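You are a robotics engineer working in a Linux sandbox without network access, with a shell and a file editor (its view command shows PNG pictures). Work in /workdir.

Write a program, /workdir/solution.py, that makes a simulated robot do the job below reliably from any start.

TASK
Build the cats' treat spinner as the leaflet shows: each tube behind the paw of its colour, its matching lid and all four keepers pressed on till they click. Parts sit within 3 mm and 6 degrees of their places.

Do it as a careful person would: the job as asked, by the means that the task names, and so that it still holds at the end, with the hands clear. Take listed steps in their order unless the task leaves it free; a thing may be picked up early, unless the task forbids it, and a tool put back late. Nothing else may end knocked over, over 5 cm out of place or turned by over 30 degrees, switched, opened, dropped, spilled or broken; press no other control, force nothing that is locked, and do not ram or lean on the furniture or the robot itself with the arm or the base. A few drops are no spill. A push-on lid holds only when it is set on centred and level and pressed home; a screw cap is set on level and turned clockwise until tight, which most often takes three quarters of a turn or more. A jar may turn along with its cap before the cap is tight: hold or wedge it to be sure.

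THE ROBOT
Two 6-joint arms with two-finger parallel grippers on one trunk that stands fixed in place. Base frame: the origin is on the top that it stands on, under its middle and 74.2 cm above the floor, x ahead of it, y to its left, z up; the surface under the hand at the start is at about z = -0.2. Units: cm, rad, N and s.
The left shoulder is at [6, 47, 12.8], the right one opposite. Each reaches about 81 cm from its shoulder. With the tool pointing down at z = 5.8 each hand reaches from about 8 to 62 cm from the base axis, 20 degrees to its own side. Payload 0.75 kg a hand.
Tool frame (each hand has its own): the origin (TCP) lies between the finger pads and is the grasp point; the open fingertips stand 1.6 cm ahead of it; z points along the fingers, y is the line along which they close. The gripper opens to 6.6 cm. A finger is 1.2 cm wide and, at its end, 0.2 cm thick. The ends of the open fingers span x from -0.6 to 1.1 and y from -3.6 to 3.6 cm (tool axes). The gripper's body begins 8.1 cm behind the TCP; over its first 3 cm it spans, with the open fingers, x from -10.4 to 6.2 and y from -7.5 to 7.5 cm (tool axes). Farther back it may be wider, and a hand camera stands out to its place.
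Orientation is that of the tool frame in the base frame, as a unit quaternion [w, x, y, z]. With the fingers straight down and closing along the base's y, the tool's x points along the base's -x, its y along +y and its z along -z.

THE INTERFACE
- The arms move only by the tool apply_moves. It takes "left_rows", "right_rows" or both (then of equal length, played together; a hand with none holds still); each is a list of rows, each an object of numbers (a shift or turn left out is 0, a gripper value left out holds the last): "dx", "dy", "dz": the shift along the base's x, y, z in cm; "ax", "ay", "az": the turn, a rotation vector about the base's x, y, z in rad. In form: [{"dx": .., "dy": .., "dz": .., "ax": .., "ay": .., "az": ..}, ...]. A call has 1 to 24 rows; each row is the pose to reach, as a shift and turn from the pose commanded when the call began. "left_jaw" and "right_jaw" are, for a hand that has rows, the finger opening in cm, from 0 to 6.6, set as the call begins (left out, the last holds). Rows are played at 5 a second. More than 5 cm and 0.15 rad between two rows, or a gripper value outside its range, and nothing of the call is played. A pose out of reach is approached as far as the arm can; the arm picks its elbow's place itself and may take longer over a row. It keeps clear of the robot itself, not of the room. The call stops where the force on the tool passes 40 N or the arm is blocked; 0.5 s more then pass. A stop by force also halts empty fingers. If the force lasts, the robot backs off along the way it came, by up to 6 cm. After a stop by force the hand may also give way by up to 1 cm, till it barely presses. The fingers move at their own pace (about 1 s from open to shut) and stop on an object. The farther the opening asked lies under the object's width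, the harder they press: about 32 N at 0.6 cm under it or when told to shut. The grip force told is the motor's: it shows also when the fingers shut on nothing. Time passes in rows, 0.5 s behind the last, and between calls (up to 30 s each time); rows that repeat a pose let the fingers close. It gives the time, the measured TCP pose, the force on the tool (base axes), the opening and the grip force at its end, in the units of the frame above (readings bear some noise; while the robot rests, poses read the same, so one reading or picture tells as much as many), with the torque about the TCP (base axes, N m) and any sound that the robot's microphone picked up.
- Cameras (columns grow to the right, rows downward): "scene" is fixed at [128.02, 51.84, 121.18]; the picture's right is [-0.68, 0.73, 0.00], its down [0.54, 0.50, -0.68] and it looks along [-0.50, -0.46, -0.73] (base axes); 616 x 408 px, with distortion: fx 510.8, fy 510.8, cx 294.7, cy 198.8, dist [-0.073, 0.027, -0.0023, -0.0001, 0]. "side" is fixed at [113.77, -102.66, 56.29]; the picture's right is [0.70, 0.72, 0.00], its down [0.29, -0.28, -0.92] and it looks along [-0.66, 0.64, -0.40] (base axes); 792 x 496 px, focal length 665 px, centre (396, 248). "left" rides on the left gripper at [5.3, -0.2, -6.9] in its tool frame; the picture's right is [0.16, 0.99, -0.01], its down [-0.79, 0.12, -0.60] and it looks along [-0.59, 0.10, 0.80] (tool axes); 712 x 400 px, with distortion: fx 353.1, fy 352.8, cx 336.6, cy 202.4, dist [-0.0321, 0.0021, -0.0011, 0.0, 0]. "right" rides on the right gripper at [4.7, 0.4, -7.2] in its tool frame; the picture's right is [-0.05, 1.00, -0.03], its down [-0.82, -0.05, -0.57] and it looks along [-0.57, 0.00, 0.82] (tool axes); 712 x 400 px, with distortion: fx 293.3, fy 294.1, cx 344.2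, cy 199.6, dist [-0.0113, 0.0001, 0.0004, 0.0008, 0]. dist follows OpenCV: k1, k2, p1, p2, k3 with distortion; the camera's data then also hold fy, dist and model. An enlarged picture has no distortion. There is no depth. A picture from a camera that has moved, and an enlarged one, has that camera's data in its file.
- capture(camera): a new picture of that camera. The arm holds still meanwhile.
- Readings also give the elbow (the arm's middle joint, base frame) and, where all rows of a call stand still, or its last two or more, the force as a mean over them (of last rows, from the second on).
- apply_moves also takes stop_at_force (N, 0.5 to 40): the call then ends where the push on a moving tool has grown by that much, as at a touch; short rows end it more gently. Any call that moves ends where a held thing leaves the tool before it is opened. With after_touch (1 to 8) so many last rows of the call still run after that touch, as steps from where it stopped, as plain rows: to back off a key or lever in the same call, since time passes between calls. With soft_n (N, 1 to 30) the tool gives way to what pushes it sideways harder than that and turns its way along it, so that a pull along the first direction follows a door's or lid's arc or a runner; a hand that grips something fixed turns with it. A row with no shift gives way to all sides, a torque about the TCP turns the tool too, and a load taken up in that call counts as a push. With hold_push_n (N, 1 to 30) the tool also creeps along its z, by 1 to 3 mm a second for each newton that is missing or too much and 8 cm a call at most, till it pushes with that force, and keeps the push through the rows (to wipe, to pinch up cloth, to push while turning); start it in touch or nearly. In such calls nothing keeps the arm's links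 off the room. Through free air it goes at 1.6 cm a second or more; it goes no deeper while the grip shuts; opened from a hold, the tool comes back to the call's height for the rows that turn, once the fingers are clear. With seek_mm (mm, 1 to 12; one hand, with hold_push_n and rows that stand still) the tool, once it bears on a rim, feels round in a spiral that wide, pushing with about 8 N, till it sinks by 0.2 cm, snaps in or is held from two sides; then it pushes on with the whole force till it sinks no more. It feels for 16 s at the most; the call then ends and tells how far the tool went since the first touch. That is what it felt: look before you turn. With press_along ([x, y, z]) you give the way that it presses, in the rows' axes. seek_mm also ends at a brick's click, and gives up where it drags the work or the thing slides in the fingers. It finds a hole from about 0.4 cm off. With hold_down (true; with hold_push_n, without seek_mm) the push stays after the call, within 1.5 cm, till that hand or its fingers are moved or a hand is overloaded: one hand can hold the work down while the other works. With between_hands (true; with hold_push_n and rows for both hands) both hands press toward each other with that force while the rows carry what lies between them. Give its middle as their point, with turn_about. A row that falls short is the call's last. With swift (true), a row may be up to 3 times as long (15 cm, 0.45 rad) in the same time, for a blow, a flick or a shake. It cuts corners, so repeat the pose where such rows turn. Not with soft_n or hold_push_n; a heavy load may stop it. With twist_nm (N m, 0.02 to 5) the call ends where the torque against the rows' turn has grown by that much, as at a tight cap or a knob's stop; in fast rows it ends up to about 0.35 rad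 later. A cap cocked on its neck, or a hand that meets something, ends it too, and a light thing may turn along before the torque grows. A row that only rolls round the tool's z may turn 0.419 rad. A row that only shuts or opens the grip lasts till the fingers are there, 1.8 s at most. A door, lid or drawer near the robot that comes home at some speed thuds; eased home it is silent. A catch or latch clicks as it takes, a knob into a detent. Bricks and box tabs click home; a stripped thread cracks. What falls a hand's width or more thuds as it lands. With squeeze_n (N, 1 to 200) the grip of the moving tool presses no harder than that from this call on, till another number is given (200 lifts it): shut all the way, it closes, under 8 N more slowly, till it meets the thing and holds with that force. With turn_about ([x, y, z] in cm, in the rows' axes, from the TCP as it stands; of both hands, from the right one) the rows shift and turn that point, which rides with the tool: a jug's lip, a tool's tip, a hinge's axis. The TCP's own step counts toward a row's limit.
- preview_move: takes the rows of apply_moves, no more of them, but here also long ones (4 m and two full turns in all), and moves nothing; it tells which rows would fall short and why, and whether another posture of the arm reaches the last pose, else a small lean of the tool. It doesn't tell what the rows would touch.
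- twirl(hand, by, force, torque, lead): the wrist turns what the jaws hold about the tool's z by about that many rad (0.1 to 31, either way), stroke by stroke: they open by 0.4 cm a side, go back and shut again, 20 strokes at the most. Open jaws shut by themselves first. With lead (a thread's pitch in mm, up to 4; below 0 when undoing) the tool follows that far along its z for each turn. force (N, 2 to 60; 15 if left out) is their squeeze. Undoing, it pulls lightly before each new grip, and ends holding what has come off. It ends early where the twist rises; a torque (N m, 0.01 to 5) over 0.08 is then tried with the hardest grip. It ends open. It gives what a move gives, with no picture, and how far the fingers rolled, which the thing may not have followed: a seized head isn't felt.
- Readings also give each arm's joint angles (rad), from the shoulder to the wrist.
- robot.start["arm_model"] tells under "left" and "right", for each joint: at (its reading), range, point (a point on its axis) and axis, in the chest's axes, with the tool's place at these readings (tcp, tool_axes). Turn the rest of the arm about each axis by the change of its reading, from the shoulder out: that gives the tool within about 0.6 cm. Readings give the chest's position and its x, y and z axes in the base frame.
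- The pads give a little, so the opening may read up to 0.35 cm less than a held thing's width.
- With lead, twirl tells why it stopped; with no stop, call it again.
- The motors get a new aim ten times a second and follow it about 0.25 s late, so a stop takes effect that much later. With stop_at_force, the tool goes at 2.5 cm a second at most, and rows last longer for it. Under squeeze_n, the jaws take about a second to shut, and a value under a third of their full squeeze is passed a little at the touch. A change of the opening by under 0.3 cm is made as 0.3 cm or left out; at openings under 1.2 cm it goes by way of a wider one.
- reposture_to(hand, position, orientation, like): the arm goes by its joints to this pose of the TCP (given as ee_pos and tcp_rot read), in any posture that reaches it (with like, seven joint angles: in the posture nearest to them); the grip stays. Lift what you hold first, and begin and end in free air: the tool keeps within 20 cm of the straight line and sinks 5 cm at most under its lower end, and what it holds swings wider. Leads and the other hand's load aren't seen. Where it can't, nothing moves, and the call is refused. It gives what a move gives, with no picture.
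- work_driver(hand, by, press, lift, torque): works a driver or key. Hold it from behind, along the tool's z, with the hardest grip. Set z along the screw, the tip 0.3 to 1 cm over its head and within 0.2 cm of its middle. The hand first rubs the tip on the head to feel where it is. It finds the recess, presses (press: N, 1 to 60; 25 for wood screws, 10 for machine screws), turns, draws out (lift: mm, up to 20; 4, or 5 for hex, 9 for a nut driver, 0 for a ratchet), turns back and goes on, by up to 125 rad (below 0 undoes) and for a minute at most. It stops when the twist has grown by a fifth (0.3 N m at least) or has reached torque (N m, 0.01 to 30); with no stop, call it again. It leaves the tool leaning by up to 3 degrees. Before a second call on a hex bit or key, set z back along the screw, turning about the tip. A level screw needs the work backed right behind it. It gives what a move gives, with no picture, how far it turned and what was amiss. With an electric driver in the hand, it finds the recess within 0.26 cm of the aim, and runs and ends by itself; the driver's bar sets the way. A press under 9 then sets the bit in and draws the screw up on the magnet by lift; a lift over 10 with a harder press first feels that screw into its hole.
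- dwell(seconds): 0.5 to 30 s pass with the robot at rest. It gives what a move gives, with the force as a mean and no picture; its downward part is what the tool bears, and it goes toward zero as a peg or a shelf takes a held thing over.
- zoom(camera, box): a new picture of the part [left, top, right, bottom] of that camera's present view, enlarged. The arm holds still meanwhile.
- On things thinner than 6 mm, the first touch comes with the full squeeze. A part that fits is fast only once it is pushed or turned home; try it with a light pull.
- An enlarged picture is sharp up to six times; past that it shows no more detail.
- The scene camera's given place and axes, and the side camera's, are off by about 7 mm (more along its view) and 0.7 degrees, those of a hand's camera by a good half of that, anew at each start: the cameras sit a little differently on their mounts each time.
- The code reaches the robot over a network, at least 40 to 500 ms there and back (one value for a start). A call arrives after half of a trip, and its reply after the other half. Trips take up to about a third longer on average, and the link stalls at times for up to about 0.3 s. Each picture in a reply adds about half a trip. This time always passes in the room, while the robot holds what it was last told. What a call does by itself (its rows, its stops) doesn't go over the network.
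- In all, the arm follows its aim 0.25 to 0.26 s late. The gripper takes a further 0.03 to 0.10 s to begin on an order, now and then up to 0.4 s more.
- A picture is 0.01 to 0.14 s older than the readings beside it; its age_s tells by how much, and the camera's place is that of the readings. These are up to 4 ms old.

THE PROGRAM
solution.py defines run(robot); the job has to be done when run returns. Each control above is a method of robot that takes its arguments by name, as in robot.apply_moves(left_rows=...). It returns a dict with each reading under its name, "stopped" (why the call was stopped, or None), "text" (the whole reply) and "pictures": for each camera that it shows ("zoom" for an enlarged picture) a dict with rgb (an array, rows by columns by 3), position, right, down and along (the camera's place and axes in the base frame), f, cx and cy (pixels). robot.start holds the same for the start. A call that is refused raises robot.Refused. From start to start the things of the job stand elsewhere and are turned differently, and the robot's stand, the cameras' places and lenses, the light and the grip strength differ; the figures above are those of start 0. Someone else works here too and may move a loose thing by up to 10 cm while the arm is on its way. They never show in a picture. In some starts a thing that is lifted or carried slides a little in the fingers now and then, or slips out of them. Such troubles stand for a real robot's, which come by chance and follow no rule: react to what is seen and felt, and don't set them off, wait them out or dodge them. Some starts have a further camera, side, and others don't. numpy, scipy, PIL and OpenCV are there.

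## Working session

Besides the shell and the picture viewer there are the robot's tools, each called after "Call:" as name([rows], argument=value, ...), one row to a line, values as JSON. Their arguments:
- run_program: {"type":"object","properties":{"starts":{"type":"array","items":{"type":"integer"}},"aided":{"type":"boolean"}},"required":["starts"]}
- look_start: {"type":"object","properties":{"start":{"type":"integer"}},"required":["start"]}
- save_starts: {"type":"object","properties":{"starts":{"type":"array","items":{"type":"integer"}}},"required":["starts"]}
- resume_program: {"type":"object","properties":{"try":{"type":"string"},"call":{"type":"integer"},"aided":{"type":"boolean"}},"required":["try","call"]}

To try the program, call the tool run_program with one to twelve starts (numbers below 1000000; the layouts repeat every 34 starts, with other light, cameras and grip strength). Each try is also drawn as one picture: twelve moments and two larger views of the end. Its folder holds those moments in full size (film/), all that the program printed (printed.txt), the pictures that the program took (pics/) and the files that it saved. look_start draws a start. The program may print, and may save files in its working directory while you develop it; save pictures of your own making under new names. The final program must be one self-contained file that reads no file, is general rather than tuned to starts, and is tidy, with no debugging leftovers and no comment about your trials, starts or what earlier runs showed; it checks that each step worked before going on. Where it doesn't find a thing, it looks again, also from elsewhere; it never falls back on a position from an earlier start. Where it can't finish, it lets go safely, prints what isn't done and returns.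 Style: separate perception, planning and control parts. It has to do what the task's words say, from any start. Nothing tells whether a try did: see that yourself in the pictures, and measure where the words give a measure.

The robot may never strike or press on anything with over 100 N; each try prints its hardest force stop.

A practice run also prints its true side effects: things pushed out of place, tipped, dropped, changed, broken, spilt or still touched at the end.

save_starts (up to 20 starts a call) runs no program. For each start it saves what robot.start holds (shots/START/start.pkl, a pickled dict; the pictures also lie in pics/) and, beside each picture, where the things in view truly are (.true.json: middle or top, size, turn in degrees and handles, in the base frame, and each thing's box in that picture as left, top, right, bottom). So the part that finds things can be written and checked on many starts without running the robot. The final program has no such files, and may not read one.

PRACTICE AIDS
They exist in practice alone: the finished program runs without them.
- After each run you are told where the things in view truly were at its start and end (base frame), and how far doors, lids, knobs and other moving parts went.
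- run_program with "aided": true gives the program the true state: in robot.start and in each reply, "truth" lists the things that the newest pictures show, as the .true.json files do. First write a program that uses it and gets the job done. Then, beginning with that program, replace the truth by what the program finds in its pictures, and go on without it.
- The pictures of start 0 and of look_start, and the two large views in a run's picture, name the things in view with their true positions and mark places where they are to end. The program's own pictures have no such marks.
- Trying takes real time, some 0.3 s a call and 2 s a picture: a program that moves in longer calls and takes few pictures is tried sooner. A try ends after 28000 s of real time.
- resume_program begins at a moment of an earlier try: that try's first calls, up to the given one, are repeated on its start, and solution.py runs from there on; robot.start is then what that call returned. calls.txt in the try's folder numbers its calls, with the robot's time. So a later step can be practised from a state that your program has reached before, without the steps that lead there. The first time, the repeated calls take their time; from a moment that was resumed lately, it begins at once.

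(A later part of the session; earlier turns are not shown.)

```bash
cd /workdir; ls; ls runs | tail -20; wc -l src/*; cat src/70_skills.py src/80_job.py
```

```text
data
dev
pics
runs
safe_029.py
shots
solution.py
src
start0
view
036_start3419
036_start3420
036_start3421
036_start3422
036_start3423
036_start3424
037_start3418
038_start3425
038_start3426
038_start3427
038_start3428
038_start3431
038_start3433
038_start3454
039_start3433
039_start3454
040_start3433
041_start3433
042_start3433
043_start3433
    16 src/00_head.py
   275 src/10_geometry.py
    81 src/15_kinematics.py
   196 src/20_shapes.py
   294 src/30_vision.py
   179 src/35_robot_model.py
   469 src/40_scene.py
   530 src/50_planning.py
   136 src/60_drive.py
   287 src/70_skills.py
   215 src/80_job.py
  2678 total
# ======================================================================================
# Control: handling the parts
# ======================================================================================

PARKED = {side: solve_joints(side, tilted_tool((30, 55 * sign, 33), 10 * sign * DEG, 10 * DEG))
          for side, sign in (("left", 1), ("right", -1))}
PLAY = {  # how far a seated part may shift and turn when it is touched, in the board's axes
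    "upright": (0.03, (0.006, 0.013, 0.01)), "tube": ((0.17, 0.06, 0.04), (0.1, 0.006, 0.015))}
BEARERS = {"tube": "upright", "keeper": "upright", "lid": "tube"}


class Skills:
    """The motions of the job. Each looks or feels whether it worked, or raises Trouble."""

    def __init__(self, robot, scene, planner):
        self.scene, self.planner, self.touched = scene, planner, ()
        self.drives = {side: Drive(robot, scene, side) for side in SHOULDERS}

    def rise(self, drive):
        """Parks an arm without a map: first up by its shoulder, over all things."""
        hand = drive.hand
        raised = hand.joints - (0, max(33 - hand.reading[2, 3], 0) / 42, 0, 0, 0, 0)
        with contextlib.suppress(Trouble):
            drive.follow([raised, PARKED[drive.side]], free=False)
        drive.sync()

    def get_ready(self):
        """Lifts the hands out of the cameras' way and finds how their own cameras sit."""
        for drive in self.drives.values():
            self.rise(drive)
            views = []
            for nod in (0, 0.3, -0.3):
                if nod:
                    drive.follow([PARKED[drive.side] + (0, 0, 0, 0, nod, 3 * nod)])
                for opening in (4, 2, WIDEST):
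                    drive.set_jaw(opening)
                    views.append(drive.hand.finger_view())
                if drive.hand.fit_camera(dict(views)):
                    break

    def swing_out(self, angle):
        """Swings the parked arms outward, away from what they may hide."""
        for side, drive in self.drives.items():
            drive.follow([PARKED[side] + (angle * np.sign(SHOULDERS[side][1]), 0, 0, 0, 0, 0)])

    def go(self, drive, posture, jaw=None):
        drive.sync()
        route = self.planner.route(drive.hand, posture, max(drive.hand.width, jaw or 0))
        drive.follow(route, jaw=jaw)

    def park(self, but=None):
        for side, drive in self.drives.items():
            if drive is not but and length(drive.hand.joints - PARKED[side]) > 0.2:
                self.go(drive, PARKED[side])

    def travel(self, drive, tool, jaw=None):
        self.park(but=drive)
        self.go(drive, drive.hand.joints_for(tool), jaw)

    def retreat(self):
        """After trouble: lifts a held part clear, and takes the empty hands away."""
        for drive in self.drives.values():
            hand = drive.hand
            drive.call("dwell", seconds=1)
            if hand.held and hand.width < 0.8:
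                self.scene.lose(hand.held)
            drive.sync()
            if hand.held:
                if self.planner.clearance(hand.held.skin()[None], self.planner.obstacles()) < 0.4:
                    drive.slide(shifted(hand.tool.world, LIFTS[hand.held.kind] * Z), 0.6)
            elif drive.reply[f"{drive.side}_grasp_force"] > 5 and hand.width > 0.8:
                self.back_off(drive, hand.width + 1)
            if not hand.held:
                try:
                    self.go(drive, PARKED[drive.side])
                except Trouble:
                    self.rise(drive)

    def glance_at(self, side, place, surveyor):
        """Shows a place to the surveyor through a hand's camera, if the hand is free for it."""
        drive, posture = self.drives[side], self.planner.viewpoint(side, place)
        if posture is not None and not self.scene.holder:
            with contextlib.suppress(Trouble):
                self.park(but=drive)
                self.go(drive, posture, WIDEST)
                surveyor.glance(drive.hand)

    def slide_board(self, transfer):
        drive, board = self.grip(transfer), transfer.part
        drive.slide(transfer.goal @ transfer.grasp, 0.35, free=False)
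        drive.relax()
        place = inverse(self.scene.table.world) @ drive.hand.tool.world @ inverse(transfer.grasp)
        board.local = pose((*place[:2, 3], board.local[2, 3]), turn(heading(place[:, 0]) * Z))
        self.back_off(drive, transfer.width + 0.6)
        self.watch(drive.hand, board.place, board, spread=0.6)
        DEV.note('  BOARD off goal', difference(transfer.goal, board.world)[[0, 1, 5]] * [1, 1, 57])

    def watch(self, hand, place, thing=None, spread=0.2, bearers=()):
        """Looks at a place, allowing for the small shifts that touching things brings."""
        scene, loose = self.scene, []
        for base in scene.of_kind("board", "tray"):
            if base.distance(np.r_[place[:2], base.place[2]]) < 1:
                shift = spread if base is thing else 0.15
                base.believe(base.local, (shift, shift, 0.01), 0.1 * shift * Z)
                loose.append(base)
        self.let_swing_back()
        self.touched = bearers
        for bearer in bearers:
            bearer.believe(bearer.local, *PLAY[bearer.kind])
            loose.append(bearer)
        if thing and thing not in loose:
            tipping = 0.03 if lean(thing.world) < 5 * DEG else 0.1
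            thing.believe(thing.local, spread * (1 - 0.4 * Z), (tipping, tipping, 0.2 * spread))
            loose.append(thing)
        hand.grip.believe(hand.grip.local, (0.22, 0.08, 0.22), (0.03, 0.09, 0.03))
        scene.look(hand, disc(place, 15) if thing is scene.board else disc(place, 8, (0, 16)), loose)

    def let_swing_back(self):
        """The seated parts that were touched last are back at rest once they are let be."""
        for bearer in self.touched:
            bearer.local = bearer.mean
        self.touched = ()

    def watch_goal(self, hand, goal):
        """Looks at the held part and at those that are to bear it; gives its pose in the goal."""
        scene, part = self.scene, hand.held
        bearers = [other for other in scene.of_kind(BEARERS.get(part.kind))
                   if other.parent is scene.board and length((other.place - goal.place)[:2]) < 5]
        self.watch(hand, goal.place, bearers=bearers)
        if len(bearers) == 2 and goal.parent is scene.board:
            slots = [carry(each.local, each.size * UPRIGHT_SIZE[2] * Z) for each in bearers]
            goal.local[:2, 3] = np.mean(slots, axis=0)[:2]
        DEV.miss(self.scene, hand, goal)
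        return inverse(goal.world) @ part.world

    def grip(self, transfer):
        """Comes up to a part by sight and shuts the fingers on it."""
        part, drive = transfer.part, self.drives[transfer.side]
        hand = drive.hand
        DEV.note('GRIP', part.kind, part.shape.tone, transfer.side, 'tilt', np.arccos(-transfer.grasp[2, 2]) / DEG, 'w', transfer.width, transfer.grasp[:3, 3], transfer.cost, transfer.final)
        self.travel(drive, part.world @ transfer.grasp @ pose(-STAND_OFF * Z), WIDEST)
        for spread in (0.3, 0.08):
            self.watch(hand, part.place, part, spread)
            opening = self.planner.opening(part, part.world @ transfer.grasp, transfer.width)
            drive.slide(part.world @ transfer.grasp @ pose(-3 * Z), jaw=opening)
        drive.settle(part.world @ transfer.grasp @ pose(-3 * Z), tolerance=0.15)
        drive.slide(part.world @ transfer.grasp, 1, free=False)
        drive.settle(part.world @ transfer.grasp, tries=4)
        drive.set_jaw(0)
        DEV.note('  width', hand.width, transfer.width, 'open', opening)
        if abs(hand.width + 0.12 - transfer.width) > 0.35:
            self.back_off(drive, opening)
            raise Trouble(f"the fingers missed the {part.kind}")
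        return drive

    def back_off(self, drive, opening):
        drive.set_jaw(opening)
        drive.slide(drive.hand.tool.world @ pose(-STAND_OFF * Z), 1)

    def lift(self, drive, height):
        """Lifts the held part to a height; tells whether the tray of holders has stayed down."""
        scene, hand, tray = self.scene, drive.hand, self.scene.trays["right"]
        before = scene.shares.get(tray, 0)
        drive.slide(shifted(hand.tool.world, (height - hand.held.place[2]) * Z), 0.6)
        self.watch(hand, hand.held.place)
        return scene.shares.get(tray, 0) >= 0.5 * before

    def pick(self, transfer):
        drive, part = self.grip(transfer), transfer.part
        hand, place = drive.hand, drive.hand.tool.world @ inverse(transfer.grasp)
        hand.grip.believe(pose(PAD), 0, 0)
        part.attach(hand.grip, place)
        hand.held = part
        clear = place[2, 3] + LIFTS[part.kind]
        for _ in range(3):
            if not self.lift(drive, clear):
                self.let_down(drive, place)
                raise Trouble(f"the {part.kind} sticks in its holder")
            if part.place[2] > clear - 0.8:
                return
        raise Trouble(f"the {part.kind} does not come up with the hand")

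    def bring(self, drive, goal, pace, tolerance=None):
        """Moves the held part straight to a pose; with a tolerance, through free air."""
        hand = drive.hand
        hold = inverse(hand.tool.world) @ hand.held.world
        drive.slide(goal @ inverse(hold), pace, free=bool(tolerance))
        if tolerance:
            drive.settle(goal @ inverse(hold), hold[:3, 3], tolerance)

    def hover(self, drive, goal, height):
        """Brings the held part, by sight, to a height over its goal."""
        start = goal.place
        for _ in range(6):
            miss = self.watch_goal(drive.hand, goal)
            if length(goal.place - start) > 1.5:
                break
            near = length((miss[:3, 3] - height * Z) * (1, 1, 0.5)) < 0.25
            if near and length(turn_vector(miss[:3, :3])) < 3.5 * DEG:
                return
            self.bring(drive, goal.world @ pose(height * Z), 0.7, 0.13)
        raise Trouble(f"the {drive.hand.held.kind} cannot be lined up with its seat")

    def release(self, drive, parent):
        hand, part = drive.hand, drive.hand.held
        hand.held = None
        part.attach(parent, part.world)
        self.back_off(drive, self.planner.opening(part, hand.tool.world, hand.width + 0.15))
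        self.watch(hand, part.place, part)
        DEV.note('  RELEASED', part.local[:3, 3] / part.size, lean(part.local) / DEG, DEV.true(self.scene, part))

    def carry_to(self, drive, goal):
        hand = drive.hand
        above = shifted(goal.world, LIFTS[hand.held.kind] * Z)
        self.travel(drive, above @ inverse(hand.held.world) @ hand.tool.world)

    def set_down(self, drive, goal):
        self.carry_to(drive, goal)
        for height in (1.5, 0.5):
            with contextlib.suppress(Trouble):
                self.watch_goal(drive.hand, goal)
            self.bring(drive, shifted(goal.world, height * Z), 1, 0.15)
        self.let_down(drive, goal.world)

    def let_down(self, drive, place):
        self.bring(drive, shifted(place, -0.3 * Z), 0.25)
        drive.relax()
        self.release(drive, self.scene.table)

    def sink(self, drive, seat, beyond):
        """Lowers the held part step by step, for as long as it follows."""
        part = drive.hand.held
        before = part.size * DEPTHS[part.kind]
        while 0.1 - beyond < (height := carry(inverse(seat), part.place)[2]) < before - 0.35:
            self.bring(drive, seat @ pose((max(height - 0.6, 0) - beyond) * Z), 0.3)
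            DEV.note('  sink', carry(inverse(seat), part.place), drive.reply[drive.side + '_force'])
            before = height if height > 0.6 else -np.inf

    def enter(self, drive, goal, attempt):
        """One try at sinking the held part into its seat; tells whether it is all the way in."""
        hand, depth = drive.hand, drive.hand.held.size * DEPTHS[drive.hand.held.kind]
        self.hover(drive, goal, depth + 0.55)
        first, *steps = self.planner.entry(hand, goal.world @ pose(depth * Z), attempt)
        self.bring(drive, first, 0.7, 0.12)
        for step in steps:
            self.bring(drive, step, 0.2)
            DEV.note('  step', (hand.held.place - step[:3, 3]) @ self.scene.board.world[:3, :3])
        self.let_swing_back()
        seat = goal.world
        for beyond, swing in ((0.2, 3), (0.35, 4), (0.5, 8)):
            self.sink(drive, seat, beyond)
            if drive.clicked:
                return True
            miss = self.watch_goal(hand, goal)
            askew = lean(hand.held.world) > 8 * DEG or lean(goal.world) > 20 * DEG
            if askew or length(miss[:2, 3]) > 0.45 or miss[2, 3] > depth - 0.42:
                break
            if miss[2, 3] < 0.33 and lean(goal.world) < swing * DEG:
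                return True
        DEV.note('  BLOCKED', miss[:3, 3])
        self.bring(drive, seat @ pose((depth + 0.7) * Z), 0.5)
        return False

    def insert(self, drive, goal):
        """Puts the held part into its seat and, if it is made to click, presses it."""
        part, drive.clicked = drive.hand.held, False
        self.carry_to(drive, goal)
        if not any(self.enter(drive, goal, attempt) for attempt in range(6)):
            raise Trouble(f"the {part.kind} does not go into its seat")
        if part.kind in PRESSED and not drive.clicked:
            drive.press(part.place, -goal.world[:3, 2])
        drive.relax()

    def press_home(self, touch):
        """Presses on top of a part that lies in its seat; tells whether it clicked."""
        part, drive = touch.part, self.drives[touch.side]
        drive.clicked = False
        self.travel(drive, shifted(part.world @ touch.grasp, 3 * Z), WIDEST)
        self.watch(drive.hand, part.place, part, 0.1)
        drive.set_jaw(touch.width)
        tool = part.world @ touch.grasp
        drive.slide(shifted(tool, 0.5 * Z), 0.7)
        drive.settle(shifted(tool, 0.5 * Z))
        drive.slide(shifted(tool, -0.3 * Z), 0.25, free=False)
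        drive.press(carry(drive.hand.tool.world, FINGER_TIP * Z), -Z)
        drive.slide(shifted(tool, 3 * Z), 1)
        return drive.clicked
# ======================================================================================
# The job
# ======================================================================================

SEARCH_GRID = [np.array([x, y, 0.0]) for x in (34, 59) for y in (-55, -28, -1, 26)]


class Job:
    STEPS, PRESSES = 24, 3  # the most that are spent on one seat

    def __init__(self, robot):
        self.robot, self.scene = robot, Scene(robot)
        self.searcher, self.planner = Searcher(self.scene), Planner(self.scene)
        self.skills = Skills(robot, self.scene, self.planner)
        self.seats, self.errands = [], []
        self.board_origin, self.slides_left, self.fumbles, self.unfound = None, 3, 0, 0

    def find_board(self, surveyor):
        for swing in (0, 0.3, 0.6):
            if swing:
                self.skills.swing_out(swing)
            if any(surveyor.find_board(WORK_CENTRE + shift * Y) for shift in (0, -25, 25)):
                return
        raise Trouble("the board is not to be seen")

    def survey(self):
        scene, skills, surveyor = self.scene, self.skills, Surveyor(self.scene)
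        skills.get_ready()
        self.find_board(surveyor)
        surveyor.find_rest()
        for side, thing in itertools.product(SHOULDERS, (None, scene.board)):
            skills.glance_at(side, (thing or scene.trays[side]).place, surveyor)
        skills.park()
        self.seats = leaflet_seats(scene.board, surveyor.complete())
        self.board_origin = scene.board.world
        self.errands = [seat for seat in self.seats if seat.kind in BEARABLE]
        DEV.note('size', scene.board.size, [s.tone for s in self.seats[4:7]], 'lacking', [m.kind for m in surveyor.lacking()])

    def take_stock(self):
        """Brings the seats into line with where the parts were last seen."""
        scene = self.scene
        for seat in self.seats:
            if seat.base and not seat.base.part or seat.part not in scene.things:
                seat.part, seat.clicked = None, False
            elif not seat.clicked and not seat.holds(seat.part, scene.board):
                DEV.note('UNSEATED', seat.kind, seat.part.local[:3, 3], lean(seat.part.local))
                seat.part.attach(scene.table, seat.part.world)
                seat.part = None
            if not seat.part and (not seat.base or seat.base.part):
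                for part in scene.loose_parts:
                    if seat.holds(part, scene.board):
                        seat.part = part
                        part.attach(seat.frame(scene.board).parent, part.world)

    def next_seat(self):
        """The first seat that needs work, unless a step of the leaflet before it has failed."""
        self.take_stock()
        self.errands = [seat for seat in self.errands if seat.steps < self.STEPS // 2]
        if self.errands:
            return self.errands[0]
        for _, row in itertools.groupby(self.seats, lambda seat: seat.kind):
            row = list(row)
            for seat in row:
                if not seat.done and seat.steps < self.STEPS and seat.presses < self.PRESSES:
                    return seat
            if not all(seat.part for seat in row):
                break
        return None

    def search(self, seat):
        """Looks for each missing part where it was last, then all over the table."""
        scene, searcher = self.scene, self.searcher
        for model in searcher.lacking():
            guesses = [part.world for part in scene.lost[::-1] if part.shape is model.shape]
            last = guesses[0][:3, 3] * (1, 1, 0) if guesses else scene.board.place
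            if seat.takes(model) and not seat.part and seat not in self.errands:
                guesses += [seat.frame(scene.board).world @ rest(height) for height in range(4)]
            best = (0.0, None, [])
            for middle in [last, *sorted(SEARCH_GRID, key=lambda spot: length(spot - last))]:
                searcher.glances = []
                for side in sorted(SHOULDERS, key=lambda side: -length(SHOULDERS[side] - middle)):
                    self.skills.glance_at(side, middle, searcher)
                best = max(best, searcher.find_astray(model, middle, guesses), key=lambda find: find[0])
                if best[0] > 0.55:
                    break
            searcher.glances = []
            if best[0] > 0.43:
                searcher.adopt(best[2], [best[1]], 0)
        self.unfound = len(searcher.lacking())
        if not self.has_part_for(seat):
            seat.steps += self.STEPS // 2
        self.skills.park()

    def has_part_for(self, seat):
        return seat.part or any(map(seat.takes, self.scene.loose_parts))

    def recover(self):
        self.skills.retreat()
        self.searcher.check()
        if self.scene.holder:
            self.searcher.find_held(self.scene.holder)

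    def choose(self, seat):
        """The next transfer: toward the seat, or out of its way."""
        scene, place = self.scene, seat.frame(self.scene.board).world
        if scene.holder:
            parts = [scene.holder.held]
        else:
            strays = [part for part in scene.loose_parts if scene.board.distance(part.centre * (1, 1, 0)) < 0.5]
            parts = strays[:1] or list(filter(seat.takes, scene.loose_parts))
        direct = seat.takes(parts[0]) and (self.fumbles < 2 or not scene.holder)
        return self.planner.next_transfer(parts, place if direct else None)

    def fill(self, seat):
        """Picks a part for the seat, or brings the one in hand a stage further."""
        scene, skills, transfer = self.scene, self.skills, self.choose(seat)
        drive = skills.drives[transfer.side]
        parent = seat.frame(scene.board).parent if transfer.final else scene.table
        goal = Frame(inverse(parent.world) @ transfer.goal, parent)
        if not scene.holder:
            self.fumbles = 0
            skills.pick(transfer)
        elif transfer.final:
            skills.insert(drive, goal)
            seat.part, seat.clicked = transfer.part, drive.clicked
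            skills.release(drive, parent)
        else:
            skills.set_down(drive, goal)

    def lay_ready(self, seat):
        """Brings the seat's part a stage nearer to its depot, if it needs one."""
        scene, planner = self.scene, self.planner
        part = scene.holder.held if scene.holder else next(filter(seat.takes, scene.loose_parts))
        if seat.depot is None:
            seat.depot = planner.depot(part, seat, self.seats[:self.seats.index(seat)])
        if seat.depot is None or length(part.place - seat.depot[:3, 3]) < 2 and not scene.holder:
            self.errands.remove(seat)
            return
        try:
            transfer = planner.next_transfer([part], seat.depot)
        except Trouble:
            self.errands.remove(seat)
            return
        if scene.holder:
            self.skills.set_down(self.skills.drives[transfer.side], Frame(transfer.goal))
        else:
            self.skills.pick(transfer)

    def advance(self, seat):
        """Takes the next step toward finishing a seat."""
        missing = len(self.searcher.lacking()) > self.unfound or not self.has_part_for(seat)
        if missing and not self.scene.holder:
            self.search(seat)
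        elif self.slides_left:
            slide = self.planner.board_transfer(self.board_origin)
            self.slides_left = self.slides_left - 1 if slide else 0
            if slide:
                self.skills.slide_board(slide)
        elif seat in self.errands:
            self.lay_ready(seat)
        elif seat.part:
            seat.presses += 1
            seat.clicked = self.skills.press_home(self.planner.in_place(seat.part, touches_on(seat.part)))
        else:
            self.fill(seat)

    def work(self):
        """Takes step after step; after trouble, and at the end, it looks everything over."""
        shaken, inspected, last = False, False, None
        while (seat := self.next_seat()) or not inspected:
            DEV.checkpoint(self)
            inspected = seat is None
            if seat is not last:
                self.planner.doubt, last = 0, seat
            try:
                if shaken or inspected:
                    self.recover()
                else:
                    seat.steps += 1
                    self.advance(seat)
                shaken = False
            except (Trouble, self.robot.Refused) as trouble:
                print(f"Trouble: {trouble}.")
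                self.skills.let_swing_back()
                shaken = not shaken
                self.fumbles += 1
                self.planner.doubt += 1

    def finish(self):
        """Puts down what is still held, takes the hands away and tells what is not done."""
        scene, skills = self.scene, self.skills
        with contextlib.suppress(Trouble, self.robot.Refused):
            if scene.holder:
                transfer = self.planner.next_transfer([scene.holder.held], None)
                skills.set_down(skills.drives[transfer.side], Frame(transfer.goal))
        with contextlib.suppress(Trouble, self.robot.Refused):
            if scene.holder:
                skills.release(skills.drives[scene.holder.side], scene.table)
        with contextlib.suppress(Trouble, self.robot.Refused):
            skills.park()
        for seat in self.seats:
            if not seat.done:
                name = f"the {seat.tone} {seat.kind}" if seat.tone in COLOURS else f"one {seat.kind}"
                print(f"Not done: {name} {'has not clicked' if seat.part else 'is not in place'}.")


def run(robot):
    job = Job(robot)
    try:
        job.survey()
    except (Trouble, robot.Refused) as trouble:
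        print(f"Not done: nothing is built, since {trouble}.")
        return
    job.work()
    job.finish()
```

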